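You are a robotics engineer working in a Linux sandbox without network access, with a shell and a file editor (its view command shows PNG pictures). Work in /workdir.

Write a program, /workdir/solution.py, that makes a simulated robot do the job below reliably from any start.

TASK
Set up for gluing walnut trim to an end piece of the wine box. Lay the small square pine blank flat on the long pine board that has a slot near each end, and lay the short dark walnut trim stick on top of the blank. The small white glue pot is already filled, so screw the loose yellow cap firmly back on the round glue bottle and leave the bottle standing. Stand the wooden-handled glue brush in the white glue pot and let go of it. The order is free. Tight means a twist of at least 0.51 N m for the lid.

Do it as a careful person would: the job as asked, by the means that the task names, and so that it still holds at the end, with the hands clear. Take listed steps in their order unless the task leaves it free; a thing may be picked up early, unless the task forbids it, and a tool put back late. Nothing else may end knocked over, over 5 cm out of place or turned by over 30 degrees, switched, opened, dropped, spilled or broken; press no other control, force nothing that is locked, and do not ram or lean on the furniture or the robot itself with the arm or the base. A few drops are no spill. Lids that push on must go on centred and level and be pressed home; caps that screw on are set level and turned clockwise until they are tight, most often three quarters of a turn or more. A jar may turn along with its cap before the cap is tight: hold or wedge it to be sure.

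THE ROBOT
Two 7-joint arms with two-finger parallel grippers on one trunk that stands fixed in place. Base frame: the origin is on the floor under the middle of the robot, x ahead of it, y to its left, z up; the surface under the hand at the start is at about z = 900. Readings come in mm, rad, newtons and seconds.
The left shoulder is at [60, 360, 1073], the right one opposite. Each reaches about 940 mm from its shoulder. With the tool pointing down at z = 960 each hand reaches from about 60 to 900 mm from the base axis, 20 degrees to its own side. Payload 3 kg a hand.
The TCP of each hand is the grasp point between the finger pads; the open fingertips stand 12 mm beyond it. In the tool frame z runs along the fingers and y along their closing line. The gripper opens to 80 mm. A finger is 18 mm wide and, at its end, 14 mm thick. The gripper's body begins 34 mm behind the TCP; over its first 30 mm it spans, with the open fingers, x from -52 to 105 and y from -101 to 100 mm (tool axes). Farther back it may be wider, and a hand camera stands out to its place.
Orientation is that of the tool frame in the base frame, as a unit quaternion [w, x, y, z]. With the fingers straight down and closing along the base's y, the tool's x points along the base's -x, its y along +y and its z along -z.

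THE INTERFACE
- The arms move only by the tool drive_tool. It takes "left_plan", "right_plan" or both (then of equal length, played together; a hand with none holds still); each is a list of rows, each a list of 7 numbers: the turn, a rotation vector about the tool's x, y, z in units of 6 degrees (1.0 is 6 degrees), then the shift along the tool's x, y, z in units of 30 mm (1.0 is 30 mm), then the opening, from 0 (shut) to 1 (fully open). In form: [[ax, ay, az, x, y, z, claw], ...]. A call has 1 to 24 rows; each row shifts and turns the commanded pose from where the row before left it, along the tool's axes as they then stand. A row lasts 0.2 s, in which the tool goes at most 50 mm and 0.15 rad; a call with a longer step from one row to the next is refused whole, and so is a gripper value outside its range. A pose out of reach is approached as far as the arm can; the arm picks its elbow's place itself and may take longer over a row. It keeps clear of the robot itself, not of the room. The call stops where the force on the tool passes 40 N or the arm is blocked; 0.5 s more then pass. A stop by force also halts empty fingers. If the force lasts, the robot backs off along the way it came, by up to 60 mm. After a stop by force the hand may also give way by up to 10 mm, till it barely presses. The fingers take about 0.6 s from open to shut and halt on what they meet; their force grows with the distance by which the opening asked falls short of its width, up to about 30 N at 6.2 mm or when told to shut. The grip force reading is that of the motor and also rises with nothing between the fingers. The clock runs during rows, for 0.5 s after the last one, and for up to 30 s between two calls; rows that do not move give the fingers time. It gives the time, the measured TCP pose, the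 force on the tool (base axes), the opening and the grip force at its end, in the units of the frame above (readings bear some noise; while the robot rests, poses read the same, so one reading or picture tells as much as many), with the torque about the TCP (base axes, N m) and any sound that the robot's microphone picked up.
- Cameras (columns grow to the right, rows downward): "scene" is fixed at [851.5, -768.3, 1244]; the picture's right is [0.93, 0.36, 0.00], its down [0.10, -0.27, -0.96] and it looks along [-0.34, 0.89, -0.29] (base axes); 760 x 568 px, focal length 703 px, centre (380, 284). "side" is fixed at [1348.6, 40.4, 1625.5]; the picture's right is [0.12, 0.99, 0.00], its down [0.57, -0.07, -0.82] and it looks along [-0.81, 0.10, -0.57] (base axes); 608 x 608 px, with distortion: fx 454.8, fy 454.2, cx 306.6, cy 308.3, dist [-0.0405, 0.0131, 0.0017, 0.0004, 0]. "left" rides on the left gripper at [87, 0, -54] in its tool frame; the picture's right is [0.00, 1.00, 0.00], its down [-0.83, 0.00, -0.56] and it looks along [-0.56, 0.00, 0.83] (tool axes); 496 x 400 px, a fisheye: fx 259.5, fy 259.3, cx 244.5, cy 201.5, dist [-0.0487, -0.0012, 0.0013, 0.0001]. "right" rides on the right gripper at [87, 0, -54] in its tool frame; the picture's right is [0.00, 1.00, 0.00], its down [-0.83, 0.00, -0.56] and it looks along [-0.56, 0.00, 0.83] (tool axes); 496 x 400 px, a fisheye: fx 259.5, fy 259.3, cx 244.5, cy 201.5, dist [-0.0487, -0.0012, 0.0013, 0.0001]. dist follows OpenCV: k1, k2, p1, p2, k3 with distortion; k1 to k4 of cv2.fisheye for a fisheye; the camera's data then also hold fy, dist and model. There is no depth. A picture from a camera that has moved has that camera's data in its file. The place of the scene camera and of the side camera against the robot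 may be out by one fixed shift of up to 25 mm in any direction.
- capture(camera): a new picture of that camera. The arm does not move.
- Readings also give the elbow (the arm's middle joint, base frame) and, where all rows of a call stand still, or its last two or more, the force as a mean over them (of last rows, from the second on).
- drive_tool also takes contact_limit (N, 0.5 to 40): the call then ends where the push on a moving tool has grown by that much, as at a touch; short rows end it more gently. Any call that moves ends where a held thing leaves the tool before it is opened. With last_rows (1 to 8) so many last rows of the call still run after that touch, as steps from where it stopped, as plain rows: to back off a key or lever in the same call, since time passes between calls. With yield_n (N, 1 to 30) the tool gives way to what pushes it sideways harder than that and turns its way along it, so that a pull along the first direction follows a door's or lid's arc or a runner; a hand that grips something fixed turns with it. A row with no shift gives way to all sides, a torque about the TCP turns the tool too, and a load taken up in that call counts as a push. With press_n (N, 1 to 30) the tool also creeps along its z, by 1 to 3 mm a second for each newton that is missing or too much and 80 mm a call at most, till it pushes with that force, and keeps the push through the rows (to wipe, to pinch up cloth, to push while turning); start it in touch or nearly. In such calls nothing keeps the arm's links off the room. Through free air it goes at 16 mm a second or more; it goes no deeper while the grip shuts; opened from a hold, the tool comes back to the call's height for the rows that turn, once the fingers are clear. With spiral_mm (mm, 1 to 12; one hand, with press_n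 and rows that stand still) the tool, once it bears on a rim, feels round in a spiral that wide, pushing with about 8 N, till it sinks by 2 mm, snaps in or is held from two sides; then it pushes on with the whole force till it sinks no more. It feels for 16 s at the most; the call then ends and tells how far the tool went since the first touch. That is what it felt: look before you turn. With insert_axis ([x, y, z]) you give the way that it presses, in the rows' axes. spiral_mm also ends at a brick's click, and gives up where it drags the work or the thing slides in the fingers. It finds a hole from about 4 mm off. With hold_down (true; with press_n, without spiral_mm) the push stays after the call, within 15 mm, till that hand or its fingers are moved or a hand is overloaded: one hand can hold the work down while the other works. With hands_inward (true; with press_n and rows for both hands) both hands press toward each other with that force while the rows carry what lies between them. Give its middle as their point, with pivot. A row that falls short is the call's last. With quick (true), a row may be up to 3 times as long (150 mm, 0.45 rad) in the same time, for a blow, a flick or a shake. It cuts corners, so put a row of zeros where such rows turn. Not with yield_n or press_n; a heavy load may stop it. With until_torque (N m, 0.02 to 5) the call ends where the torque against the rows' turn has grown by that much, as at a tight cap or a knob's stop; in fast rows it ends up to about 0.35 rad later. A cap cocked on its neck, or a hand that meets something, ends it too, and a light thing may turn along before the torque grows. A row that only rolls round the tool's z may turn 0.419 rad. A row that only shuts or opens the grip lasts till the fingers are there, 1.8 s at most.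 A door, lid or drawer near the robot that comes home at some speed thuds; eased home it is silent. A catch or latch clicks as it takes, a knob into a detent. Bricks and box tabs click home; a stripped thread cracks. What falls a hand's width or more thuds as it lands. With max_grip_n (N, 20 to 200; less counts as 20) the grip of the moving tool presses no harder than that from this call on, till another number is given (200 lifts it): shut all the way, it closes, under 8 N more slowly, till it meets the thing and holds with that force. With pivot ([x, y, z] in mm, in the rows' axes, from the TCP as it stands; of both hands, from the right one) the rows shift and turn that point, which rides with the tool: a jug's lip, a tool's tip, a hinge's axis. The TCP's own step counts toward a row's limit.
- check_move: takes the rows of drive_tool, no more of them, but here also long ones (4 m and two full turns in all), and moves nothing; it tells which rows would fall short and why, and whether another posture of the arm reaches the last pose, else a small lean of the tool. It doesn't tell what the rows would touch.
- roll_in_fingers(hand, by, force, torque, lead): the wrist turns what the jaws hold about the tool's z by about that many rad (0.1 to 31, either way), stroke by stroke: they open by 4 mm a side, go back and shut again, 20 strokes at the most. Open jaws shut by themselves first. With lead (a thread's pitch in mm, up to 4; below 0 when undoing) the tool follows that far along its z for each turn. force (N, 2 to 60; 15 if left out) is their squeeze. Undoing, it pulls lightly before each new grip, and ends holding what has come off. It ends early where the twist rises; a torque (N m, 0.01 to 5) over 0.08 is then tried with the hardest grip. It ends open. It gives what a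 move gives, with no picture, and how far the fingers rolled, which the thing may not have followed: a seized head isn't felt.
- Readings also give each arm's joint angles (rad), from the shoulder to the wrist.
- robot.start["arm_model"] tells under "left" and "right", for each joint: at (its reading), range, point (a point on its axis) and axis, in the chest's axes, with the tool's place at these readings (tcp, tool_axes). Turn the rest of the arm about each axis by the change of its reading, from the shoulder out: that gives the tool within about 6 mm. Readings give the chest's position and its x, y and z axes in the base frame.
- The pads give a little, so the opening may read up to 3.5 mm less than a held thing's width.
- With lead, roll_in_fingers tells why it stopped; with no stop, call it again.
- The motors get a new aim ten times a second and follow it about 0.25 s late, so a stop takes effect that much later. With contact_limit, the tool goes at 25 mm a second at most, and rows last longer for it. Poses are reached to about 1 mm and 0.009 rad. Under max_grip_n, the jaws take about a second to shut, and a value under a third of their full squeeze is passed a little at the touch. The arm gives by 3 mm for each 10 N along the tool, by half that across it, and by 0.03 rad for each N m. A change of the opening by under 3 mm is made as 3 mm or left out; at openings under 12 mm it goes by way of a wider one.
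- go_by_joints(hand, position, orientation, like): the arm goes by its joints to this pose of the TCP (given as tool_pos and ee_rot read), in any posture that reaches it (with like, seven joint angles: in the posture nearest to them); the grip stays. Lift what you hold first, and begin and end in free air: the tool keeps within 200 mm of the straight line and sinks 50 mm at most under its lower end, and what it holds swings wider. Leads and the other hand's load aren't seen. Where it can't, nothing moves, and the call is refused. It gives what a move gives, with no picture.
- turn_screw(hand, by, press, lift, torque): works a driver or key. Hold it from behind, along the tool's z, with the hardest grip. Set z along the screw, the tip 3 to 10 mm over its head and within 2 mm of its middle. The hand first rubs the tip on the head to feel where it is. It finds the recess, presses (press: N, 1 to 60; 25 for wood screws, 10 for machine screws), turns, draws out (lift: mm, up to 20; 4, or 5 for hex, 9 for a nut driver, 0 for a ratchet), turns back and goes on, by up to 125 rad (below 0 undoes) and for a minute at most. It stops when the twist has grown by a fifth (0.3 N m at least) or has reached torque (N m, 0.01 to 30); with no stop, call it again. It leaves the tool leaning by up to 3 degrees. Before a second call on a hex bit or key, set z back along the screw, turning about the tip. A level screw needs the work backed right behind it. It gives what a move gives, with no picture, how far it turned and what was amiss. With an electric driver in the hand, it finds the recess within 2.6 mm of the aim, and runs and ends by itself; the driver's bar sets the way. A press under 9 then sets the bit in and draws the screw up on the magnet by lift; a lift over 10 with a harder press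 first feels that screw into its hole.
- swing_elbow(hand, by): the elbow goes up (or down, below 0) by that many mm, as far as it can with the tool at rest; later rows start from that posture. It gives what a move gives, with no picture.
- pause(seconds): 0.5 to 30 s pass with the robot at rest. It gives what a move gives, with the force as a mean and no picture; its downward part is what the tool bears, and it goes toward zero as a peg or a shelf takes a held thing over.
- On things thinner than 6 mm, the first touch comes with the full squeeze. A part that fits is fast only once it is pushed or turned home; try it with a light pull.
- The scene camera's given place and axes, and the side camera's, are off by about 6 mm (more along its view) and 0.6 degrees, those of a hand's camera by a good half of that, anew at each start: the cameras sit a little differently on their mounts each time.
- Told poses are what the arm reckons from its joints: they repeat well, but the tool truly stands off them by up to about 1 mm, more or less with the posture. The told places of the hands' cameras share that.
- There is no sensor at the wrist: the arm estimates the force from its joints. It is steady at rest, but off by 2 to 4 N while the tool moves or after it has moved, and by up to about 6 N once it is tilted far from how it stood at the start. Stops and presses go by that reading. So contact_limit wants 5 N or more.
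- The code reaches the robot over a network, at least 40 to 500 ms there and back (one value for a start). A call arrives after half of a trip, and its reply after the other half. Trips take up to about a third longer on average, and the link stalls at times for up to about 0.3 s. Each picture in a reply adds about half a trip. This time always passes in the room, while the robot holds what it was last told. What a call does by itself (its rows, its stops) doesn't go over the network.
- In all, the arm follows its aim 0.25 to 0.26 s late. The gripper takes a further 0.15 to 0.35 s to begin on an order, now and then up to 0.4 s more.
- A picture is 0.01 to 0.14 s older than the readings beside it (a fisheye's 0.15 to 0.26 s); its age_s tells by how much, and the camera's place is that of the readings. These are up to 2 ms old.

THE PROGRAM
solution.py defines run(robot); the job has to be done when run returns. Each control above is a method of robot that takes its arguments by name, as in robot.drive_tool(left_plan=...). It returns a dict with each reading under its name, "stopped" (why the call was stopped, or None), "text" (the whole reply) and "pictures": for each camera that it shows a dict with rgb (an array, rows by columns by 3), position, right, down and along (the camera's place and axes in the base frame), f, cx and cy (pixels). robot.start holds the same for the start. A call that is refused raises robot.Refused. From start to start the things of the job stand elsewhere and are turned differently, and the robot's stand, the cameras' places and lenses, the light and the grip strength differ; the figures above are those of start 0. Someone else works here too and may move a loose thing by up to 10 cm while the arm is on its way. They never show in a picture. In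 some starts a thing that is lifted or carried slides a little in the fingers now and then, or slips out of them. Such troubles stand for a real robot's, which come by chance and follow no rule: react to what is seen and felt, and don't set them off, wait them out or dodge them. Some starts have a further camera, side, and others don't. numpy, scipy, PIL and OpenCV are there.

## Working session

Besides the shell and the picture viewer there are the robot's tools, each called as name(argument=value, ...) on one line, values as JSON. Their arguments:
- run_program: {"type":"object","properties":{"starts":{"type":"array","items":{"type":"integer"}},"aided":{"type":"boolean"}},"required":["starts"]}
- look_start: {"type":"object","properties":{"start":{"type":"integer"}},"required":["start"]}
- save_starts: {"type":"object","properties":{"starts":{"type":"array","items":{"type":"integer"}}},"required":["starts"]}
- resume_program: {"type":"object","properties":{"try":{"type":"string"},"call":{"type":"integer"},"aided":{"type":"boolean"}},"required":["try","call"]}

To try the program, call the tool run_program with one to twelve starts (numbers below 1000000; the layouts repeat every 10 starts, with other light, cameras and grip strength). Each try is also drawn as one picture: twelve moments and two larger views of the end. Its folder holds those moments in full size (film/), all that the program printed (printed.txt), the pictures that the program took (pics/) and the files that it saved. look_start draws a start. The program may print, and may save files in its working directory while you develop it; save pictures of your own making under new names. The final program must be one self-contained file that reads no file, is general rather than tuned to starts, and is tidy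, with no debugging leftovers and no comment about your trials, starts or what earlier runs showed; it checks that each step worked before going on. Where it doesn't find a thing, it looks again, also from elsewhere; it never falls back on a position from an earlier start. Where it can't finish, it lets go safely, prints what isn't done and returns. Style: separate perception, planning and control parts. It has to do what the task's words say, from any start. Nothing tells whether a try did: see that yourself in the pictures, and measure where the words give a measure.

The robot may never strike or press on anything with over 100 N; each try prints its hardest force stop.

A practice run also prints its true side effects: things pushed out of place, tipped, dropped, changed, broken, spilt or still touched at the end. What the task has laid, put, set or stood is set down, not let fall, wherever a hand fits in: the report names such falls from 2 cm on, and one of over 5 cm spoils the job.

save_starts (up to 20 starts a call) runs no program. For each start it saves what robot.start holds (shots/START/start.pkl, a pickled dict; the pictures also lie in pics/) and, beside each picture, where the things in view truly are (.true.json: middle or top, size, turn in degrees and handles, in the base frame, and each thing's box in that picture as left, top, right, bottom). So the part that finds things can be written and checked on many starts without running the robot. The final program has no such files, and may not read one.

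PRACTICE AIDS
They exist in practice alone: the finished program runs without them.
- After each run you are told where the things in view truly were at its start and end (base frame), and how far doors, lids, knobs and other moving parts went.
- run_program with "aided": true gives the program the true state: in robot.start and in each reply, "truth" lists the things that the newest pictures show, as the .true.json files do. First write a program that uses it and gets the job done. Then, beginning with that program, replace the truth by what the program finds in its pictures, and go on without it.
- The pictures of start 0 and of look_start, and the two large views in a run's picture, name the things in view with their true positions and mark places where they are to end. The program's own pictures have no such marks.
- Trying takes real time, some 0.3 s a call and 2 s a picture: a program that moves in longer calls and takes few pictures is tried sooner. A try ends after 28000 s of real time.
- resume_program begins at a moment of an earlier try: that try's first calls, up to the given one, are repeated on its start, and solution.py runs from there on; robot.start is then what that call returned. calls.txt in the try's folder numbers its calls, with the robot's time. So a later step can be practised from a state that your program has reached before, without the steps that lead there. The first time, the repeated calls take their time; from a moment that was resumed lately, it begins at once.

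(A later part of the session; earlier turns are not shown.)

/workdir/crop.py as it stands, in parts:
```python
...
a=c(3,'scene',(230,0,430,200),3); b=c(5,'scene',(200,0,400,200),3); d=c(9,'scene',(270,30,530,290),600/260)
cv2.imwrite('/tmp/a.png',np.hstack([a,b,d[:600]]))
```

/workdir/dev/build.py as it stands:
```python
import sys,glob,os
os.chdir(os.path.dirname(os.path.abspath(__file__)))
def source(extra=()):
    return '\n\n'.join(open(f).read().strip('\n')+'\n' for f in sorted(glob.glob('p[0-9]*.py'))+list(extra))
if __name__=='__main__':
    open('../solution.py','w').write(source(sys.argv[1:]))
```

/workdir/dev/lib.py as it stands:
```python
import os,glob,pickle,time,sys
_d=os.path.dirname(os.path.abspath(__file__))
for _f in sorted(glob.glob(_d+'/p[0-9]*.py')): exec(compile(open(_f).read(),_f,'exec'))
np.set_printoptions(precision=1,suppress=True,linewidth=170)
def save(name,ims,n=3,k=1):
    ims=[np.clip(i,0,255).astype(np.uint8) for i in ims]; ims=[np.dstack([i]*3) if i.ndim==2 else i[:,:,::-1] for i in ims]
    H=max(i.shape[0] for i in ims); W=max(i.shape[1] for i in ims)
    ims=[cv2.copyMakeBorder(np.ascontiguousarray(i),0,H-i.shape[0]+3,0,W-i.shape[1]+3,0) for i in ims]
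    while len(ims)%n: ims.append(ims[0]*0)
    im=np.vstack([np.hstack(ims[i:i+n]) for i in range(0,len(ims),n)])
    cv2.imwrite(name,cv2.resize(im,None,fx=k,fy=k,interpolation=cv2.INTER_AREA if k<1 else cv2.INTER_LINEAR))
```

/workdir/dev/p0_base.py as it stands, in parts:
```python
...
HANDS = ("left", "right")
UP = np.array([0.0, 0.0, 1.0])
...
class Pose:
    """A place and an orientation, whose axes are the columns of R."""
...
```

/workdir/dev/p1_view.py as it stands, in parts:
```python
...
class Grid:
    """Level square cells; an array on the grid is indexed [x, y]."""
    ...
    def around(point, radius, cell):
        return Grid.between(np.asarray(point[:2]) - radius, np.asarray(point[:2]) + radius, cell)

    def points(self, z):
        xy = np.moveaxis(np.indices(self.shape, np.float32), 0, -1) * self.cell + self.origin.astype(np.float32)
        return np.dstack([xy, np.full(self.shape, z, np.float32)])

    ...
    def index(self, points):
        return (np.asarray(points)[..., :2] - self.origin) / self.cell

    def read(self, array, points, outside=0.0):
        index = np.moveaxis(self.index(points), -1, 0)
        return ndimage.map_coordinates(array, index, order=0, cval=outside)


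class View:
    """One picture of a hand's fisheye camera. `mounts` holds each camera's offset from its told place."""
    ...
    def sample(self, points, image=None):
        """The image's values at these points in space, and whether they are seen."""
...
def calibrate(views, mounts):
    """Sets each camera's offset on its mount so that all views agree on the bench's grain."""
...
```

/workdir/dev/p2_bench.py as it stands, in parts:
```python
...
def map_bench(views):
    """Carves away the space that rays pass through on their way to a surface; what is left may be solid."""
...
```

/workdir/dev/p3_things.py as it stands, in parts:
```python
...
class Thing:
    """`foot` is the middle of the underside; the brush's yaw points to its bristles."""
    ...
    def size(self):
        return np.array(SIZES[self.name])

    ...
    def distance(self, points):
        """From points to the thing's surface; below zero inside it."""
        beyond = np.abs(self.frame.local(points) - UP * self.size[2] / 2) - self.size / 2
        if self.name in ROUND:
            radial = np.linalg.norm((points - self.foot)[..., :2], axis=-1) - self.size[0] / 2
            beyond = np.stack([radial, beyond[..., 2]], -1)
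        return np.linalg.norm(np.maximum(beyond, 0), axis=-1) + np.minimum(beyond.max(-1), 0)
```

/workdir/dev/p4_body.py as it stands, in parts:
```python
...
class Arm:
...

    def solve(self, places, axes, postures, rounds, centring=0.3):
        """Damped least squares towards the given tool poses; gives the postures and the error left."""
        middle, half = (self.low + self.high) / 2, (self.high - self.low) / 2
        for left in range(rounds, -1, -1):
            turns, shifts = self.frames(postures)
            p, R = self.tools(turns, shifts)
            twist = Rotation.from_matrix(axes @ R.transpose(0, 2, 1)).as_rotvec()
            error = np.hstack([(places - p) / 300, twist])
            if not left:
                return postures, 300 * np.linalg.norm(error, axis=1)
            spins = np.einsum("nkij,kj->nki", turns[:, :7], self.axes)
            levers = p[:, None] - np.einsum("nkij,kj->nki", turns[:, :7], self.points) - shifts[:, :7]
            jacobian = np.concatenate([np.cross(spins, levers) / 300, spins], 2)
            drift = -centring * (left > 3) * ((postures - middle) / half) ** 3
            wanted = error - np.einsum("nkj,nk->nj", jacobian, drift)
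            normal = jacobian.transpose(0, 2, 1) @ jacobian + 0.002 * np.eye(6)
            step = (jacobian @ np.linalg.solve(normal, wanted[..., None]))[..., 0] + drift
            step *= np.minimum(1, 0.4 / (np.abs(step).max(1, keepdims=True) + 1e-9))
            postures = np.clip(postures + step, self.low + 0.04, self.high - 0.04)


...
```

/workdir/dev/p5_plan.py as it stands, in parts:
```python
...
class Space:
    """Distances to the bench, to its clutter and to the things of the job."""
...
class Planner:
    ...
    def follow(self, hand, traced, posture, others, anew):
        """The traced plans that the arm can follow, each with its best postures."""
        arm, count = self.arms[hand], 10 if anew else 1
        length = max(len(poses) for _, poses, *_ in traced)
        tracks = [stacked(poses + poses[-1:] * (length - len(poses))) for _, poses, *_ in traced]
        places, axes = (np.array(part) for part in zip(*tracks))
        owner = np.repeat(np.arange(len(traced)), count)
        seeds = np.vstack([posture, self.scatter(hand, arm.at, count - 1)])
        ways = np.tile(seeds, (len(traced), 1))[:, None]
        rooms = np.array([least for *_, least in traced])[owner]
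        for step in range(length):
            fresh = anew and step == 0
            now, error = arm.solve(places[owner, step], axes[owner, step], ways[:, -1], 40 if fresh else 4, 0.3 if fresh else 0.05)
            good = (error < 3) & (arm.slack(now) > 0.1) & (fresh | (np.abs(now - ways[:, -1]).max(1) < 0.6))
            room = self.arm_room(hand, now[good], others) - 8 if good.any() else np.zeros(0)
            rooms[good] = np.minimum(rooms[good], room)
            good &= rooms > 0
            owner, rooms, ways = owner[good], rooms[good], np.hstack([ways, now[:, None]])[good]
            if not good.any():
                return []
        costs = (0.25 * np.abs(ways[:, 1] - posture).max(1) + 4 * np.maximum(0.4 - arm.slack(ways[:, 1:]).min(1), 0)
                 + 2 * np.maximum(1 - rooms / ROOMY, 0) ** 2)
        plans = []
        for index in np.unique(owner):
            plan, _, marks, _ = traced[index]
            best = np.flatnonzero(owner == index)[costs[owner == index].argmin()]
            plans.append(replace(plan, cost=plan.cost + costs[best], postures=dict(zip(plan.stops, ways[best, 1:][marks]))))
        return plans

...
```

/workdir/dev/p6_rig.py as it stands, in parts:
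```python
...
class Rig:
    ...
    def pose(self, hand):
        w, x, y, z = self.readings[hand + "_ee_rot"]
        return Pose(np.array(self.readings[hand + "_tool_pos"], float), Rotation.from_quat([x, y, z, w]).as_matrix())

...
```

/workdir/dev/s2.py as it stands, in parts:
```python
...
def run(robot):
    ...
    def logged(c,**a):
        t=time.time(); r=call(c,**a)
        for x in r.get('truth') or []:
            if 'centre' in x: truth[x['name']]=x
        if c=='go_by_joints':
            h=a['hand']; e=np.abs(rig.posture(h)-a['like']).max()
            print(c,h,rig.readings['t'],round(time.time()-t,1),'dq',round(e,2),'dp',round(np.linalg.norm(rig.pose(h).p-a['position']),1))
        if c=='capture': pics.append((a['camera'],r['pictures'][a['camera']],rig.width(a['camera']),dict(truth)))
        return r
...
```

```bash
cd /workdir/dev; python3 - <<'E'
s=open('p4_body.py').read()
s=s.replace('''rounds, centring=0.3):
        """Damped least squares towards the given tool poses; gives the postures and the error left."""''','''rounds, tidy=True):
        """Damped least squares towards tool poses; gives the postures and the error left.

        Without `tidy` the joints move as little as they can, as the robot's own do along a straight line."""''')
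s=s.replace("drift = -centring * (left > 3) * ((postures - middle) / half) ** 3","drift = (tidy and left > 3) * (-0.3 * ((postures - middle) / half) ** 5 - postures * [0, 0, 0.04, 0, 0, 0, 0])")
open('p4_body.py','w').write(s)
s=open('p5_plan.py').read()
s=s.replace("40 if fresh else 4, 0.3 if fresh else 0.05)","40 if fresh else 4, fresh)")
open('p5_plan.py','w').write(s)
s=open('s2.py').read()
s=s.replace("            print(c,h,","            if e>0.15: print(c,h,")
open('s2.py','w').write(s)
E
python3 build.py s2.py
```

```text
(no output)
```

run_program(starts=[0], aided=true)

```text
start 0: the program ran to its end; ended at 305 s after 154 calls; force stops 0; side effects: none; picture: runs/010_start0/film.png
truly, at the start (base frame, mm): square pine blank middle [559.0, -42.0, 909.0], turned -20.0 degrees; pine board face top [781.0, -35.0, 918.0], turned 57.0 degrees; short walnut trim middle [670.0, -288.0, 905.0], turned 34.0 degrees; round glue bottle middle [518.0, 108.0, 984.0], turned -6.0 degrees; glue brush middle [499.0, 424.0, 905.0], turned 88.0 degrees; glue pot top [748.0, 516.0, 904.0], turned 82.0 degrees; black stand middle [3120.0, -1841.0, 457.0], turned -90.0 degrees; lid middle [650.0, 238.0, 910.0], turned -90.0 degrees; glue pot middle [748.0, 516.0, 920.0], turned 82.0 degrees; sanding block middle [810.0, 403.0, 915.0], turned 0.0 degrees; beech joining wafer middle [777.0, -276.0, 906.0], turned -87.0 degrees; slotted pine board middle [781.0, -35.0, 909.0], turned 57.0 degrees; beech joining wafer middle [805.0, -276.0, 906.0], turned -92.0 degrees; beech joining wafer middle [777.0, -338.0, 906.0], turned -94.0 degrees; shallow steel tray middle [805.0, -307.0, 907.0], turned -90.0 degrees; beech joining wafer middle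 [833.0, -276.0, 906.0], turned -86.0 degrees
truly, at the end (base frame, mm): square pine blank middle [559.0, -42.0, 909.0], turned -20.0 degrees; pine board face top [781.0, -35.0, 918.0], turned 57.0 degrees; short walnut trim middle [670.0, -288.0, 905.0], turned 34.0 degrees; round glue bottle middle [518.0, 108.0, 984.0], turned -6.0 degrees; glue brush middle [499.0, 424.0, 905.0], turned 88.0 degrees; glue pot top [748.0, 516.0, 904.0], turned 82.0 degrees; black stand middle [3120.0, -1841.0, 457.0], turned -90.0 degrees; glue pot middle [748.0, 516.0, 920.0], turned 82.0 degrees; sanding disc middle [953.0, 540.0, 1025.0], turned to 0.0 degrees (shut 0.0, open 360.0); sanding block middle [810.0, 403.0, 915.0], turned 0.0 degrees; sander switch middle [1025.0, 457.0, 988.0], turned to -22.0 degrees (shut -22.0, open 22.0); lid middle [650.0, 238.0, 910.0], turned -90.0 degrees; tape measure middle [980.0, 270.0, 933.0], turned -20.0 degrees
truly, parts that move: sanding disc turns from 0 (shut) to 360 (open) degrees: 0 at the start, 0 to 0 on the way, 0 at the end; sander switch turns from -22 (shut) to 22 (open) degrees: -22 at the start, -22 to -22 on the way, -22 at the end; sliding box lid slides from 0 (shut) to 330 (open) mm: 0 at the start, 0 to 0 on the way, 0 at the end
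round 8 [470.90285633   0.         900.        ] -0.0022634887740288086 11
go_by_joints left 110.4 1.8 dq 0.21 dp 0.8
go_by_joints left 114.8 1.2 dq 0.33 dp 0.7
round 19 [470.88349709   8.21930202 900.        ] 0.019932773759613526 1
round 20 [470.86988998   0.         900.        ] 0.010425922978244791 0
blank dq 0.05
board dq 0.0
trim dq 0.03
bottle dq 0.05
cap dq 0.01
brush dq 0.05
pot dq 0.05
```

run_program(starts=[11,12,13,14,15,16,17,18,19], aided=true)

```text
start 11: the program ran to its end; ended at 232 s after 143 calls; force stops 0; side effects: none; picture: runs/011_start11/film.png
truly, at the start (base frame, mm): square pine blank middle [281.0, -214.0, 909.0], turned -7.0 degrees; pine board face top [480.0, -312.0, 918.0], turned -90.0 degrees; short walnut trim middle [403.0, -412.0, 905.0], turned 87.0 degrees; round glue bottle middle [449.0, 71.0, 984.0], turned -163.0 degrees; glue brush middle [346.0, 291.0, 905.0], turned 89.0 degrees; glue pot top [778.0, 21.0, 904.0], turned -145.0 degrees; black stand middle [2870.0, -2191.0, 457.0], turned -90.0 degrees; sliding box lid middle [745.0, -363.0, 1000.0], slid to 0.0 (shut 0.0, open 330.0); sanding disc middle [703.0, 190.0, 1025.0], turned to 0.0 degrees (shut 0.0, open 360.0); pine wine box middle [745.0, -350.0, 956.0], turned -90.0 degrees; slotted pine board middle [480.0, -312.0, 909.0], turned -90.0 degrees; sanding block middle [560.0, 143.0, 915.0], turned 0.0 degrees; lid middle [400.0, -22.0, 910.0], turned -90.0 degrees; sander switch middle [775.0, 107.0, 988.0], turned to -22.0 degrees (shut -22.0, open 22.0); beech joining wafer middle [555.0, -536.0, 906.0], turned -92.0 degrees; beech joining wafer middle [583.0, -536.0, 906.0], turned -86.0 degrees
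truly, at the end (base frame, mm): square pine blank middle [281.0, -214.0, 909.0], turned -7.0 degrees; pine board face top [480.0, -312.0, 918.0], turned -90.0 degrees; short walnut trim middle [403.0, -412.0, 905.0], turned 87.0 degrees; round glue bottle middle [449.0, 71.0, 984.0], turned -163.0 degrees; glue brush middle [346.0, 291.0, 905.0], turned 89.0 degrees; glue pot top [778.0, 21.0, 904.0], turned -145.0 degrees; sander switch middle [775.0, 107.0, 988.0], turned to -22.0 degrees (shut -22.0, open 22.0); wine bottle middle [900.0, -70.0, 1050.0], turned -80.0 degrees; sanding disc middle [703.0, 190.0, 1025.0], turned to 0.0 degrees (shut 0.0, open 360.0); glue pot middle [778.0, 21.0, 920.0], turned -145.0 degrees; tape measure middle [730.0, -80.0, 933.0], turned -20.0 degrees; sanding block middle [560.0, 143.0, 915.0], turned 0.0 degrees; hand brush middle [1030.0, 50.0, 939.0], turned 0.0 degrees; spring clamp middle [1034.0, -186.0, 912.0], turned -90.0 degrees; sliding box lid middle [745.0, -363.0, 1000.0], slid to 0.0 (shut 0.0, open 330.0); pine wine box middle [745.0, -350.0, 956.0], turned -90.0 degrees
truly, parts that move: sliding box lid slides from 0 (shut) to 330 (open) mm: 0 at the start, 0 to 0 on the way, 0 at the end; sanding disc turns from 0 (shut) to 360 (open) degrees: 0 at the start, 0 to 0 on the way, 0 at the end; sander switch turns from -22 (shut) to 22 (open) degrees: -22 at the start, -22 to -22 on the way, -22 at the end
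round 9 [221.42794554   3.86503917 900.        ] -0.0475276620140054 8
round 17 [220.79168362   0.         900.        ] -0.008786672073581313 0
blank dq 0.03
board dq 0.01
trim dq 0.03
go_by_joints right 179.9 1.1 dq 0.23 dp 0.8
bottle dq 0.23
cap dq 0.05
brush dq 0.02
pot dq 0.02

start 12: the program ran to its end; ended at 162 s after 107 calls; force stops 0; side effects: none; picture: runs/011_start12/film.png
truly, at the start (base frame, mm): square pine blank middle [314.0, 429.0, 909.0], turned 45.0 degrees; pine board face top [501.0, 622.0, 918.0], turned 155.0 degrees; short walnut trim middle [437.0, 334.0, 905.0], turned -59.0 degrees; round glue bottle middle [124.0, 584.0, 984.0], turned -134.0 degrees; glue brush middle [86.0, 817.0, 905.0], turned 113.0 degrees; glue pot top [362.0, 895.0, 904.0], turned 124.0 degrees; black stand middle [3507.0, 906.0, 457.0], turned -45.0 degrees; slotted pine board middle [501.0, 622.0, 909.0], turned 155.0 degrees; sliding box lid middle [713.0, 695.0, 1000.0], slid to 0.0 (shut 0.0, open 330.0); beech joining wafer middle [681.0, 418.0, 906.0], turned -42.0 degrees; beech joining wafer middle [701.0, 438.0, 906.0], turned -47.0 degrees; beech joining wafer middle [720.0, 458.0, 906.0], turned -41.0 degrees; pine wine box middle [703.0, 704.0, 956.0], turned -45.0 degrees; shallow steel tray middle [722.0, 416.0, 907.0], turned -45.0 degrees; beech joining wafer middle [725.0, 374.0, 906.0], turned -49.0 degrees; lid middle [227.0, 692.0, 910.0], turned -45.0 degrees
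truly, at the end (base frame, mm): square pine blank middle [314.0, 429.0, 909.0], turned 45.0 degrees; pine board face top [501.0, 622.0, 918.0], turned 155.0 degrees; short walnut trim middle [437.0, 334.0, 905.0], turned -59.0 degrees; round glue bottle middle [124.0, 584.0, 984.0], turned -134.0 degrees; glue brush middle [86.0, 817.0, 905.0], turned 113.0 degrees; glue pot top [362.0, 895.0, 904.0], turned 124.0 degrees; black stand middle [3507.0, 906.0, 457.0], turned -45.0 degrees; sanding disc middle [292.0, 1056.0, 1025.0], turned to 0.0 degrees (shut 0.0, open 360.0); sander switch middle [401.0, 1048.0, 988.0], turned to -22.0 degrees (shut -22.0, open 22.0); glue pot middle [362.0, 895.0, 920.0], turned 124.0 degrees; tape measure middle [502.0, 884.0, 933.0], turned 25.0 degrees; sanding block middle [224.0, 921.0, 915.0], turned 45.0 degrees; wine bottle middle [615.0, 1011.0, 1050.0], turned -35.0 degrees; lid middle [227.0, 692.0, 910.0], turned -45.0 degrees; slotted pine board middle [501.0, 622.0, 909.0], turned 155.0 degrees; sliding box lid middle [713.0, 695.0, 1000.0], slid to 0.0 (shut 0.0, open 330.0)
truly, parts that move: sliding box lid slides from 0 (shut) to 330 (open) mm: 0 at the start, 0 to 0 on the way, 0 at the end; sanding disc turns from 0 (shut) to 360 (open) degrees: 0 at the start, 0 to 0 on the way, 0 at the end; sander switch turns from -22 (shut) to 22 (open) degrees: -22 at the start, -22 to -22 on the way, -22 at the end
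round 8 [333.4748888 333.4748888 900.       ] 44.91659157372199 5
go_by_joints left 85.8 1.2 dq 0.18 dp 0.7
go_by_joints left 94.7 1.2 dq 0.27 dp 0.9
round 13 [333.90458861 333.90458861 900.        ] 44.882444014586994 0
blank dq 0.05
board dq 0.03
trim dq 0.03
no look bottle
no look cap
go_by_joints left 142.6 1.4 dq 0.39 dp 0.2
brush dq 0.03
pot dq 0.0

start 13: the program ran to its end; ended at 209 s after 138 calls; force stops 0; side effects: none; picture: runs/011_start13/film.png
truly, at the start (base frame, mm): square pine blank middle [600.0, -40.0, 909.0], turned 2.0 degrees; pine board face top [791.0, 84.0, 918.0], turned -85.0 degrees; short walnut trim middle [604.0, -165.0, 905.0], turned 72.0 degrees; round glue bottle middle [566.0, 95.0, 984.0], turned -54.0 degrees; glue brush middle [707.0, 435.0, 905.0], turned -10.0 degrees; glue pot top [836.0, 331.0, 904.0], turned 149.0 degrees; lid middle [700.0, 300.0, 910.0], turned -90.0 degrees
truly, at the end (base frame, mm): square pine blank middle [600.0, -40.0, 909.0], turned 2.0 degrees; pine board face top [791.0, 84.0, 918.0], turned -85.0 degrees; short walnut trim middle [604.0, -165.0, 905.0], turned 72.0 degrees; round glue bottle middle [566.0, 95.0, 984.0], turned -54.0 degrees; glue brush middle [707.0, 435.0, 905.0], turned -10.0 degrees; glue pot top [836.0, 331.0, 904.0], turned 149.0 degrees; black stand middle [3170.0, -1791.0, 457.0], turned -90.0 degrees; glue pot middle [836.0, 331.0, 920.0], turned 149.0 degrees; sanding block middle [860.0, 465.0, 915.0], turned 0.0 degrees; lid middle [700.0, 300.0, 910.0], turned -90.0 degrees; tape measure middle [1030.0, 320.0, 933.0], turned -20.0 degrees; slotted pine board middle [791.0, 84.0, 909.0], turned -85.0 degrees; wine bottle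 middle [1200.0, 330.0, 1050.0], turned -80.0 degrees; sliding box lid middle [1045.0, 37.0, 1000.0], slid to 0.0 (shut 0.0, open 330.0); pine wine box middle [1045.0, 50.0, 956.0], turned -90.0 degrees
truly, parts that move: sanding disc turns from 0 (shut) to 360 (open) degrees: 0 at the start, 0 to 0 on the way, 0 at the end; sliding box lid slides from 0 (shut) to 330 (open) mm: 0 at the start, 0 to 0 on the way, 0 at the end; sander switch turns from -22 (shut) to 22 (open) degrees: -22 at the start, -22 to -22 on the way, -22 at the end
round 8 [520.83172596   9.09115159 900.        ] 0.06147328739521325 6
go_by_joints left 83.6 1.1 dq 0.24 dp 0.6
round 14 [520.94209455   9.09307808 900.        ] 0.039059038032627905 1
round 15 [520.95829054   9.09336079 900.        ] 0.03442739150724573 0
blank dq 0.01
board dq 0.03
trim dq 0.06
bottle dq 0.02
cap dq 0.03
brush dq 0.01
pot dq 0.04

start 14: the program ran to its end; ended at 204 s after 144 calls; force stops 0; side effects: none; picture: runs/011_start14/film.png
truly, at the start (base frame, mm): square pine blank middle [498.0, -54.0, 909.0], turned -59.0 degrees; pine board face top [655.0, -40.0, 918.0], turned -88.0 degrees; short walnut trim middle [474.0, -242.0, 905.0], turned -148.0 degrees; round glue bottle middle [626.0, 336.0, 984.0], turned 39.0 degrees; glue brush middle [492.0, 334.0, 905.0], turned -107.0 degrees; glue pot top [753.0, 210.0, 904.0], turned -163.0 degrees; black stand middle [3070.0, -1841.0, 457.0], turned -90.0 degrees; lid middle [600.0, 226.0, 910.0], turned -90.0 degrees; slotted pine board middle [655.0, -40.0, 909.0], turned -88.0 degrees; beech joining wafer middle [727.0, -288.0, 906.0], turned -87.0 degrees; beech joining wafer middle [755.0, -288.0, 906.0], turned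 -92.0 degrees; sanding block middle [760.0, 391.0, 915.0], turned 0.0 degrees; beech joining wafer middle [783.0, -288.0, 906.0], turned -86.0 degrees; glue pot middle [753.0, 210.0, 920.0], turned -163.0 degrees; shallow steel tray middle [755.0, -319.0, 907.0], turned -90.0 degrees; beech joining wafer middle [727.0, -350.0, 906.0], turned -94.0 degrees
truly, at the end (base frame, mm): square pine blank middle [498.0, -54.0, 909.0], turned -59.0 degrees; pine board face top [655.0, -40.0, 918.0], turned -88.0 degrees; short walnut trim middle [474.0, -242.0, 905.0], turned -148.0 degrees; round glue bottle middle [626.0, 336.0, 984.0], turned 39.0 degrees; glue brush middle [492.0, 334.0, 905.0], turned -107.0 degrees; glue pot top [753.0, 210.0, 904.0], turned -163.0 degrees; black stand middle [3070.0, -1841.0, 457.0], turned -90.0 degrees; glue pot middle [753.0, 210.0, 920.0], turned -163.0 degrees; lid middle [600.0, 226.0, 910.0], turned -90.0 degrees; tape measure middle [930.0, 270.0, 933.0], turned -20.0 degrees; sanding block middle [760.0, 391.0, 915.0], turned 0.0 degrees; sliding box lid middle [945.0, -13.0, 1000.0], slid to 0.0 (shut 0.0, open 330.0); pine wine box middle [945.0, 0.0, 956.0], turned -90.0 degrees; slotted pine board middle [655.0, -40.0, 909.0], turned -88.0 degrees; sander switch middle [975.0, 457.0, 988.0], turned to -22.0 degrees (shut -22.0, open 22.0); wine bottle middle [1100.0, 280.0, 1050.0], turned -80.0 degrees
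truly, parts that move: sliding box lid slides from 0 (shut) to 330 (open) mm: 0 at the start, 0 to 0 on the way, 0 at the end; sanding disc turns from 0 (shut) to 360 (open) degrees: 0 at the start, 0 to 0 on the way, 0 at the end; sander switch turns from -22 (shut) to 22 (open) degrees: -22 at the start, -22 to -22 on the way, -22 at the end
go_by_joints left 13.1 1.2 dq 0.18 dp 0.9
go_by_joints left 15.8 1.9 dq 0.15 dp 0.9
go_by_joints left 30.3 0.9 dq 0.27 dp 0.7
go_by_joints left 35.2 0.8 dq 0.2 dp 0.5
go_by_joints right 49.8 1.4 dq 0.28 dp 0.5
go_by_joints right 58.8 1.6 dq 0.16 dp 0.8
round 8 [421.65312318   0.         900.        ] 0.026606676827458826 10
go_by_joints left 77.5 1.3 dq 0.2 dp 0.7
go_by_joints left 94.1 1.0 dq 0.19 dp 0.3
round 18 [421.27053077   0.         900.        ] 0.009308717695883663 0
blank dq 0.06
board dq 0.03
trim dq 0.01
go_by_joints left 171.7 1.4 dq 0.25 dp 0.1
bottle dq 0.25
cap dq 0.01
brush dq 0.01
go_by_joints left 196.6 0.8 dq 0.21 dp 0.7
pot dq 0.04

start 15: the program ran to its end; ended at 244 s after 147 calls; force stops 0; side effects: none; picture: runs/011_start15/film.png
truly, at the start (base frame, mm): square pine blank middle [568.0, -99.0, 909.0], turned 174.0 degrees; pine board face top [740.0, -134.0, 918.0], turned 110.0 degrees; short walnut trim middle [526.0, -318.0, 905.0], turned -70.0 degrees; round glue bottle middle [533.0, 49.0, 984.0], turned 11.0 degrees; glue brush middle [593.0, 303.0, 905.0], turned 6.0 degrees; glue pot top [760.0, 164.0, 904.0], turned 13.0 degrees; lid middle [650.0, 123.0, 910.0], turned -90.0 degrees; glue pot middle [760.0, 164.0, 920.0], turned 13.0 degrees; slotted pine board middle [740.0, -134.0, 909.0], turned 110.0 degrees; beech joining wafer middle [777.0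, -391.0, 906.0], turned -87.0 degrees
truly, at the end (base frame, mm): square pine blank middle [568.0, -99.0, 909.0], turned 174.0 degrees; pine board face top [740.0, -134.0, 918.0], turned 110.0 degrees; short walnut trim middle [526.0, -318.0, 905.0], turned -70.0 degrees; round glue bottle middle [533.0, 49.0, 984.0], turned 11.0 degrees; glue brush middle [593.0, 303.0, 905.0], turned 6.0 degrees; glue pot top [760.0, 164.0, 904.0], turned 13.0 degrees; glue pot middle [760.0, 164.0, 920.0], turned 13.0 degrees; lid middle [650.0, 123.0, 910.0], turned -90.0 degrees; sanding block middle [810.0, 288.0, 915.0], turned 0.0 degrees; tape measure middle [980.0, 270.0, 933.0], turned -20.0 degrees; sliding box lid middle [995.0, -13.0, 1000.0], slid to 0.0 (shut 0.0, open 330.0); pine wine box middle [995.0, 0.0, 956.0], turned -90.0 degrees; slotted pine board middle [740.0, -134.0, 909.0], turned 110.0 degrees; wine bottle middle [1150.0, 280.0, 1050.0], turned -80.0 degrees
truly, parts that move: sliding box lid slides from 0 (shut) to 330 (open) mm: 0 at the start, 0 to 0 on the way, 0 at the end; sanding disc turns from 0 (shut) to 360 (open) degrees: 0 at the start, 0 to 0 on the way, 0 at the end; sander switch turns from -22 (shut) to 22 (open) degrees: -22 at the start, -22 to -22 on the way, -22 at the end
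go_by_joints right 39.1 0.9 dq 0.31 dp 0.3
round 8 [469.68881718  -8.1984488  900.        ] 0.013875178253187041 9
go_by_joints left 68.6 1.2 dq 0.15 dp 0.7
go_by_joints left 79.1 1.9 dq 0.18 dp 0.6
round 17 [469.51108927   0.         900.        ] -0.05750453963685093 1
round 18 [469.46415428   0.         900.        ] -0.07064743229146306 0
go_by_joints right 161.1 1.1 dq 0.3 dp 0.4
blank dq 0.29
board dq 0.07
trim dq 0.03
bottle dq 0.08
cap dq 0.02
brush dq 0.06
pot dq 0.03

start 16: the program ran to its end; ended at 203 s after 143 calls; force stops 0; side effects: none; picture: runs/011_start16/film.png
truly, at the start (base frame, mm): square pine blank middle [525.0, 74.0, 909.0], turned 58.0 degrees; pine board face top [739.0, 35.0, 918.0], turned -90.0 degrees; short walnut trim middle [500.0, -111.0, 905.0], turned -53.0 degrees; round glue bottle middle [574.0, 303.0, 984.0], turned -99.0 degrees; glue brush middle [658.0, 548.0, 905.0], turned 87.0 degrees; glue pot top [761.0, 368.0, 904.0], turned 100.0 degrees; slotted pine board middle [739.0, 35.0, 909.0], turned -90.0 degrees; lid middle [650.0, 302.0, 910.0], turned -90.0 degrees
truly, at the end (base frame, mm): square pine blank middle [525.0, 74.0, 909.0], turned 58.0 degrees; pine board face top [739.0, 35.0, 918.0], turned -90.0 degrees; short walnut trim middle [500.0, -111.0, 905.0], turned -53.0 degrees; round glue bottle middle [574.0, 303.0, 984.0], turned -99.0 degrees; glue brush middle [658.0, 548.0, 905.0], turned 87.0 degrees; glue pot top [761.0, 368.0, 904.0], turned 100.0 degrees; black stand middle [3120.0, -1791.0, 457.0], turned -90.0 degrees; glue pot middle [761.0, 368.0, 920.0], turned 100.0 degrees; sanding block middle [810.0, 467.0, 915.0], turned 0.0 degrees; lid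 middle [650.0, 302.0, 910.0], turned -90.0 degrees; tape measure middle [980.0, 320.0, 933.0], turned -20.0 degrees; sanding disc middle [953.0, 590.0, 1025.0], turned to 0.0 degrees (shut 0.0, open 360.0); sander switch middle [1025.0, 507.0, 988.0], turned to -22.0 degrees (shut -22.0, open 22.0); slotted pine board middle [739.0, 35.0, 909.0], turned -90.0 degrees; wine bottle middle [1150.0, 330.0, 1050.0], turned -80.0 degrees; sliding box lid middle [995.0, 37.0, 1000.0], slid to 0.0 (shut 0.0, open 330.0)
truly, parts that move: sliding box lid slides from 0 (shut) to 330 (open) mm: 0 at the start, 0 to 0 on the way, 0 at the end; sanding disc turns from 0 (shut) to 360 (open) degrees: 0 at the start, 0 to 0 on the way, 0 at the end; sander switch turns from -22 (shut) to 22 (open) degrees: -22 at the start, -22 to -22 on the way, -22 at the end
round 9 [472.20775624   8.24241704 900.        ] 0.04895415083169681 8
round 17 [471.38205295   0.         900.        ] -0.08742287788771823 0
blank dq 0.0
board dq 0.02
trim dq 0.02
bottle dq 0.06
cap dq 0.01
brush dq 0.05
pot dq 0.05

start 17: the program ran to its end; ended at 225 s after 141 calls; force stops 0; side effects: none; picture: runs/011_start17/film.png
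truly, at the start (base frame, mm): square pine blank middle [544.0, -4.0, 909.0], turned -15.0 degrees; pine board face top [781.0, -9.0, 918.0], turned 113.0 degrees; short walnut trim middle [522.0, -118.0, 905.0], turned -167.0 degrees; round glue bottle middle [556.0, 124.0, 984.0], turned -17.0 degrees; glue brush middle [689.0, 435.0, 905.0], turned 122.0 degrees; glue pot top [733.0, 272.0, 904.0], turned -94.0 degrees
truly, at the end (base frame, mm): square pine blank middle [544.0, -4.0, 909.0], turned -15.0 degrees; pine board face top [781.0, -9.0, 918.0], turned 113.0 degrees; short walnut trim middle [522.0, -118.0, 905.0], turned -167.0 degrees; round glue bottle middle [556.0, 124.0, 984.0], turned -17.0 degrees; glue brush middle [689.0, 435.0, 905.0], turned 122.0 degrees; glue pot top [733.0, 272.0, 904.0], turned -94.0 degrees; black stand middle [3120.0, -1791.0, 457.0], turned -90.0 degrees; glue pot middle [733.0, 272.0, 920.0], turned -94.0 degrees; lid middle [650.0, 246.0, 910.0], turned -90.0 degrees; sanding block middle [810.0, 411.0, 915.0], turned 0.0 degrees; tape measure middle [980.0, 320.0, 933.0], turned -20.0 degrees; slotted pine board middle [781.0, -9.0, 909.0], turned 113.0 degrees; sliding box lid middle [995.0, 37.0, 1000.0], slid to 0.0 (shut 0.0, open 330.0); pine wine box middle [995.0, 50.0, 956.0], turned -90.0 degrees; sanding disc middle [953.0, 590.0, 1025.0], turned to 0.0 degrees (shut 0.0, open 360.0); wine bottle middle [1150.0, 330.0, 1050.0], turned -80.0 degrees
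truly, parts that move: sanding disc turns from 0 (shut) to 360 (open) degrees: 0 at the start, 0 to 0 on the way, 0 at the end; sander switch turns from -22 (shut) to 22 (open) degrees: -22 at the start, -22 to -22 on the way, -22 at the end; sliding box lid slides from 0 (shut) to 330 (open) mm: 0 at the start, 0 to 0 on the way, 0 at the end
go_by_joints left 17.8 0.7 dq 0.26 dp 0.7
round 7 [471.02645639   0.         900.        ] 0.014940064329600815 7
round 14 [471.25909284  -8.22585806 900.        ] -0.04778194166338361 2
round 16 [471.23668375   0.         900.        ] -0.060692822440885676 0
blank dq 0.02
board dq 0.02
trim dq 0.02
bottle dq 0.01
cap dq 0.07
brush dq 0.01
pot dq 0.0

start 18: the program ran to its end; ended at 246 s after 148 calls; force stops 0; side effects: none; picture: runs/011_start18/film.png
truly, at the start (base frame, mm): square pine blank middle [472.0, -192.0, 909.0], turned 100.0 degrees; pine board face top [760.0, -157.0, 918.0], turned 100.0 degrees; short walnut trim middle [601.0, -282.0, 905.0], turned 120.0 degrees; round glue bottle middle [601.0, -62.0, 984.0], turned -69.0 degrees; glue brush middle [494.0, 113.0, 905.0], turned 13.0 degrees; glue pot top [570.0, 238.0, 904.0], turned 14.0 degrees; black stand middle [3070.0, -1891.0, 457.0], turned -90.0 degrees; glue pot middle [570.0, 238.0, 920.0], turned 14.0 degrees; lid middle [634.0, 110.0, 910.0], turned -90.0 degrees; sanding block middle [794.0, 275.0, 915.0], turned 0.0 degrees
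truly, at the end (base frame, mm): square pine blank middle [472.0, -192.0, 909.0], turned 100.0 degrees; pine board face top [760.0, -157.0, 918.0], turned 100.0 degrees; short walnut trim middle [601.0, -282.0, 905.0], turned 120.0 degrees; round glue bottle middle [601.0, -62.0, 984.0], turned -69.0 degrees; glue brush middle [494.0, 113.0, 905.0], turned 13.0 degrees; glue pot top [570.0, 238.0, 904.0], turned 14.0 degrees; black stand middle [3070.0, -1891.0, 457.0], turned -90.0 degrees; glue pot middle [570.0, 238.0, 920.0], turned 14.0 degrees; lid middle [634.0, 110.0, 910.0], turned -90.0 degrees; sanding block middle [794.0, 275.0, 915.0], turned 0.0 degrees; tape measure middle [930.0, 220.0, 933.0], turned -20.0 degrees; sanding disc middle [903.0, 490.0, 1025.0], turned to 0.0 degrees (shut 0.0, open 360.0)
truly, parts that move: sanding disc turns from 0 (shut) to 360 (open) degrees: 0 at the start, 0 to 0 on the way, 0 at the end; sander switch turns from -22 (shut) to 22 (open) degrees: -22 at the start, -22 to -22 on the way, -22 at the end; sliding box lid slides from 0 (shut) to 330 (open) mm: 0 at the start, 0 to 0 on the way, 0 at the end
go_by_joints left 14.7 1.0 dq 0.38 dp 0.6
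round 8 [420.0080959   0.        900.       ] -0.0727305622404698 8
round 16 [419.72367339   0.         900.        ] 0.008766282287307725 0
blank dq 0.05
board dq 0.04
trim dq 0.0
bottle dq 0.01
cap dq 0.01
brush dq 0.02
pot dq 0.05

start 19: the program ran to its end; ended at 224 s after 146 calls; force stops 0; side effects: none; picture: runs/011_start19/film.png
truly, at the start (base frame, mm): square pine blank middle [562.0, -133.0, 909.0], turned -131.0 degrees; pine board face top [730.0, -171.0, 918.0], turned -90.0 degrees; short walnut trim middle [614.0, -311.0, 905.0], turned -35.0 degrees; round glue bottle middle [556.0, 52.0, 984.0], turned 144.0 degrees; glue brush middle [583.0, 371.0, 905.0], turned -30.0 degrees; glue pot top [841.0, -43.0, 904.0], turned 61.0 degrees; black stand middle [3120.0, -1841.0, 457.0], turned -90.0 degrees; slotted pine board middle [730.0, -171.0, 909.0], turned -90.0 degrees; lid middle [650.0, 119.0, 910.0], turned -90.0 degrees; beech joining wafer middle [777.0, -395.0, 906.0], turned -87.0 degrees; beech joining wafer middle [805.0, -395.0, 906.0], turned -92.0 degrees
truly, at the end (base frame, mm): square pine blank middle [562.0, -133.0, 909.0], turned -131.0 degrees; pine board face top [730.0, -171.0, 918.0], turned -90.0 degrees; short walnut trim middle [614.0, -311.0, 905.0], turned -35.0 degrees; round glue bottle middle [556.0, 52.0, 984.0], turned 144.0 degrees; glue brush middle [583.0, 371.0, 905.0], turned -30.0 degrees; glue pot top [841.0, -43.0, 904.0], turned 61.0 degrees; black stand middle [3120.0, -1841.0, 457.0], turned -90.0 degrees; sanding block middle [810.0, 284.0, 915.0], turned 0.0 degrees; lid middle [650.0, 119.0, 910.0], turned -90.0 degrees; sanding disc middle [953.0, 540.0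, 1025.0], turned to 0.0 degrees (shut 0.0, open 360.0)
truly, parts that move: sliding box lid slides from 0 (shut) to 330 (open) mm: 0 at the start, 0 to 0 on the way, 0 at the end; sanding disc turns from 0 (shut) to 360 (open) degrees: 0 at the start, 0 to 0 on the way, 0 at the end; sander switch turns from -22 (shut) to 22 (open) degrees: -22 at the start, -22 to -22 on the way, -22 at the end
go_by_joints left 12.2 0.7 dq 0.29 dp 0.4
round 8 [470.53224692   0.         900.        ] 0.06308030772436704 10
go_by_joints right 100.9 1.4 dq 0.16 dp 0.4
go_by_joints right 111.0 1.4 dq 0.15 dp 0.1
round 18 [470.66784814   8.21553785 900.        ] 0.03341988030448033 2
round 20 [470.6616298    8.21542931 900.        ] 0.02541499007826594 0
blank dq 0.15
board dq 0.01
trim dq 0.07
bottle dq 0.05
go_by_joints right 201.9 1.5 dq 0.17 dp 0.5
cap dq 0.02
brush dq 0.07
no look pot
```

```bash
cd /workdir/dev
cat > data.py <<'E'
from lib import *
NAMES=dict(blank='square pine blank',board='slotted pine board',trim='short walnut trim',bottle='round glue bottle',cap='lid',brush='glue brush',pot='glue pot')
RUNS=sorted(glob.glob('/workdir/runs/01[01]_start*/survey.pkl'))
def truths(truth):
    return {k:Thing(k,np.array(truth[v]['centre'])-UP*SIZES[k][2]/2+UP*(0.5 if k=='brush' else 0),truth[v]['yaw']) for k,v in NAMES.items() if v in truth}
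def load(i,fresh=False):
    st,pics,n=pickle.load(open(RUNS[i],'rb'))
    M={h:Pose(np.zeros(3),np.eye(3)) for h in HANDS}
    V=[View(h,p,w,M) for h,p,w,t in pics]
    f=f'/tmp/cal{i}.pkl'
    if fresh or not os.path.exists(f):
        calibrate(V[:n],M); calibrate(V[:n],M); pickle.dump({h:(m.p,m.R) for h,m in M.items()},open(f,'wb'))
    M.update({h:Pose(*v) for h,v in pickle.load(open(f,'rb')).items()})
    return st,V[:n],V[n:],truths(pics[-1][3])
def bench_of(i,V,fresh=False):
    f=f'/tmp/bench{i}.pkl'
    if fresh or not os.path.exists(f): pickle.dump(map_bench(V),open(f,'wb'))
    return pickle.load(open(f,'rb'))
def col(h):
    c=cv2.applyColorMap(np.uint8(np.clip(np.sqrt(np.maximum(np.nan_to_num(h)-895,0)/330)*255,0,255)),cv2.COLORMAP_TURBO); return c[...,::-1]
E
cat > /tmp/t.py <<'E'
import sys; sys.path.insert(0,'/workdir/dev')
from data import *
ims=[]
for i in range(10):
    st,V,C,T=load(i); M=V[0].mounts
    print(i,len(V),[(m.p,Rotation.from_matrix(m.R).as_rotvec()*1000) for m in M.values()])
    b=bench_of(i,V); sp=Space(b,T)
    im=col(sp.clutter)*(1-0.5*b.bare[...,None]); im=np.ascontiguousarray(im)
    for v in V: cv2.circle(im,tuple(int(k) for k in b.grid.index(v.pose.p)[::-1]),2,(255,255,255),-1)
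    for t in T.values(): im[np.abs(t.distance(b.grid.points(905)))<2.5]=255
    ims.append(im)
save('/tmp/a.png',ims,4,1.15)
E
python3 /tmp/t.py
```

```text
0 20 [(array([-0.2, -3.8,  0.5]), array([1.7, 3.1, 5.2])), (array([ 3.5, -0.7,  0.9]), array([-5.7,  4.4,  3.4]))]
1 17 [(array([2.8, 1.8, 2.1]), array([ 3.4, -5.1,  1.3])), (array([-2.2,  1.4, -1.2]), array([-0.2,  0.5, -1.3]))]
2 13 [(array([-1.5,  1. ,  4.5]), array([ 0.5, -1.5,  2.8])), (array([1.1, 0.6, 5.1]), array([-4.2,  3.6, -6.3]))]
3 15 [(array([5. , 2.4, 2.9]), array([-1.9, -3.3, -4.6])), (array([2. , 4.5, 2.5]), array([4.3, 4.3, 0.6]))]
4 18 [(array([ 0.5, -1. ,  1.5]), array([ 0.9, -2.7, -0.8])), (array([-0.5, -0.4, -2.2]), array([-1. ,  4.1,  1.1]))]
5 18 [(array([4.9, 3.5, 3.8]), array([ 4.7, -6.2,  4.7])), (array([  3.2,   2.9, -13.3]), array([ 2.4, -1.3, -1.5]))]
6 17 [(array([-0.8,  0.8, -1.5]), array([-2. ,  2.6, -0.7])), (array([3.8, 0.8, 1.1]), array([-2.7, -3.4,  2. ]))]
7 16 [(array([2.9, 0.8, 2.9]), array([-4.3,  1.8,  0.3])), (array([ 3.6, -2. ,  0.2]), array([-2.2,  0.3,  4. ]))]
8 16 [(array([ 1.2, -0.5, -2.4]), array([ 2.3, -1.6,  2.3])), (array([ -1. ,  -1.1, -10.8]), array([-2.8, -0.2, -3.7]))]
9 20 [(array([-0.8,  0.8,  3. ]), array([ 8.4, -2.1,  0.4])), (array([ 1.8, -1.6,  1.3]), array([-3. , -2.7,  0.6]))]
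```

View /tmp/a.png

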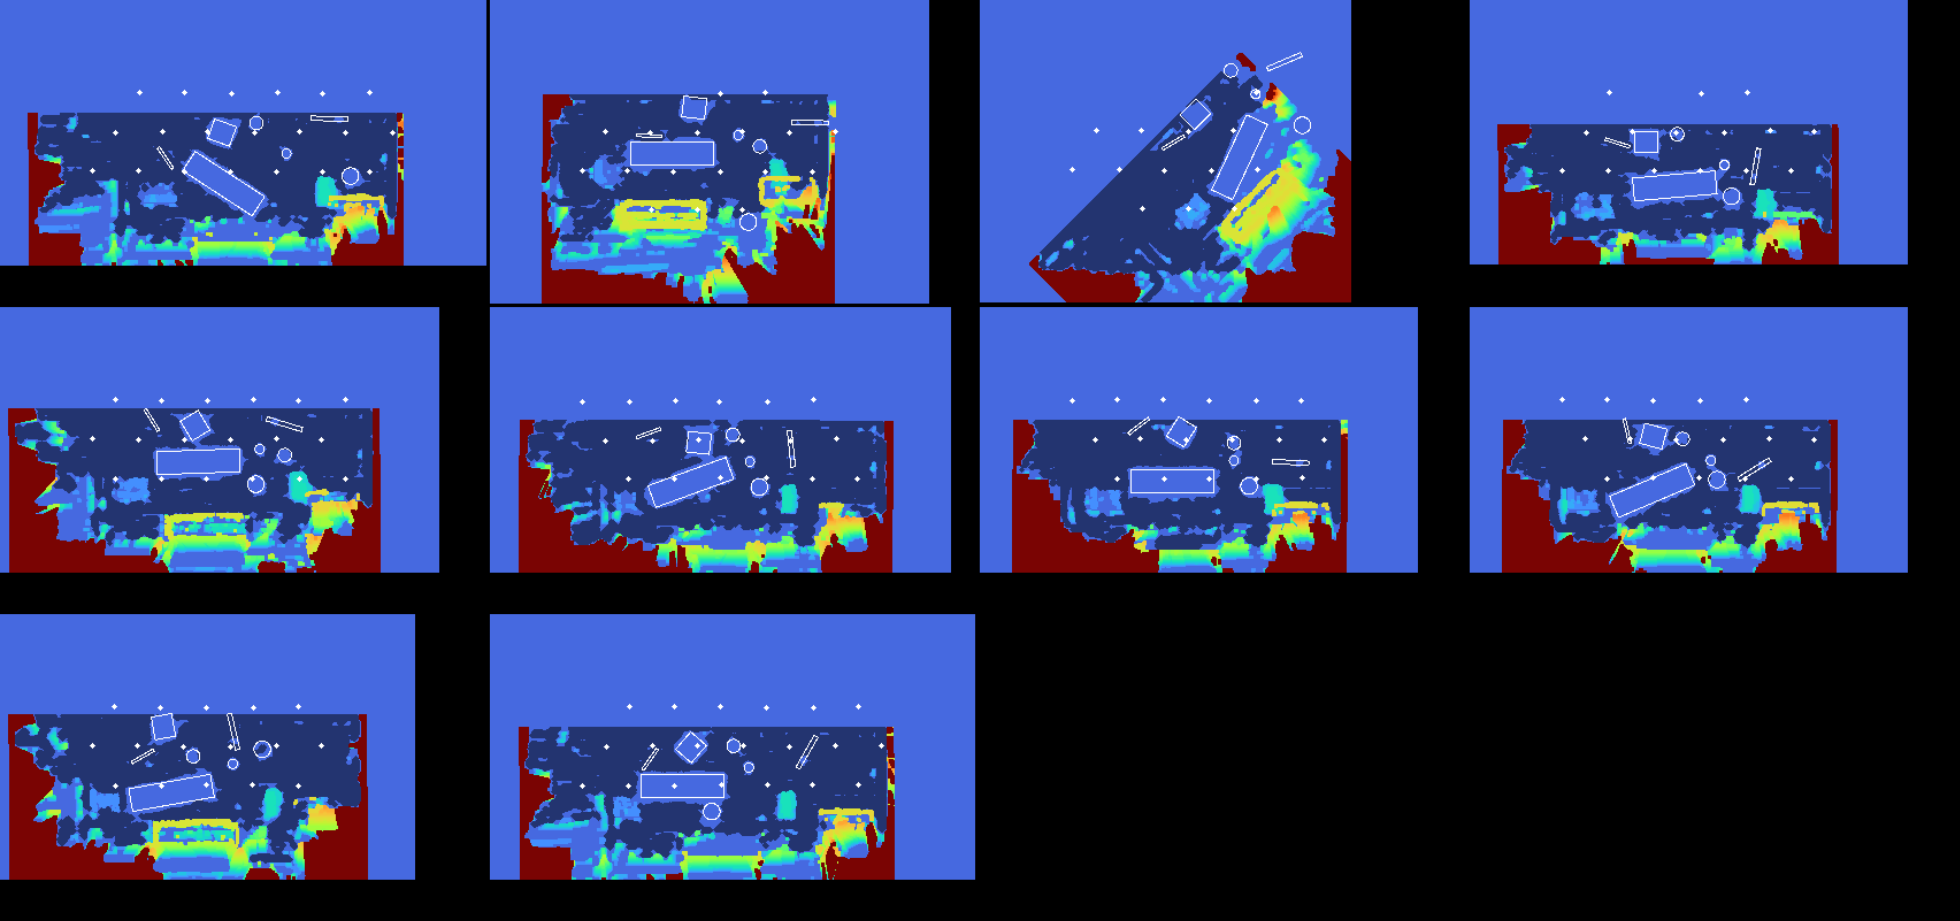

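```bash
cd /workdir/dev; cat > /tmp/t.py <<'E'
import sys; sys.path.insert(0,'/workdir/dev')
from data import *
ims=[]
for i in (0,3,5,8):
    st,V,C,T=load(i)
    for (k,t),v in zip(T.items(),C[1::2]):
        g=Grid.around(t.top,65 if k in('blank','trim','pot') else 90 if k in('board','brush') else 40,0.5); 
        rgb,seen=v.sample(g.points(t.top[2])); rgb=np.ascontiguousarray(rgb*(0.6+0.4*seen[...,None]))
        d=replace(t,name='cap' if k=='bottle' else k,foot=t.top-UP*(10 if k=='bottle' else t.size[2]/2)).distance(g.points(t.top[2]))
        edge=(d>0)&~ndimage.binary_erosion(d>0,border_value=1); edge&=(np.indices(edge.shape).sum(0)%12<2)
        rgb[edge]=[0,0,255]
        ims.append(cv2.resize(rgb,(270,270)))
save('/tmp/a.png',ims,7,1)
E
python3 /tmp/t.py
```

```text
(no output)
```

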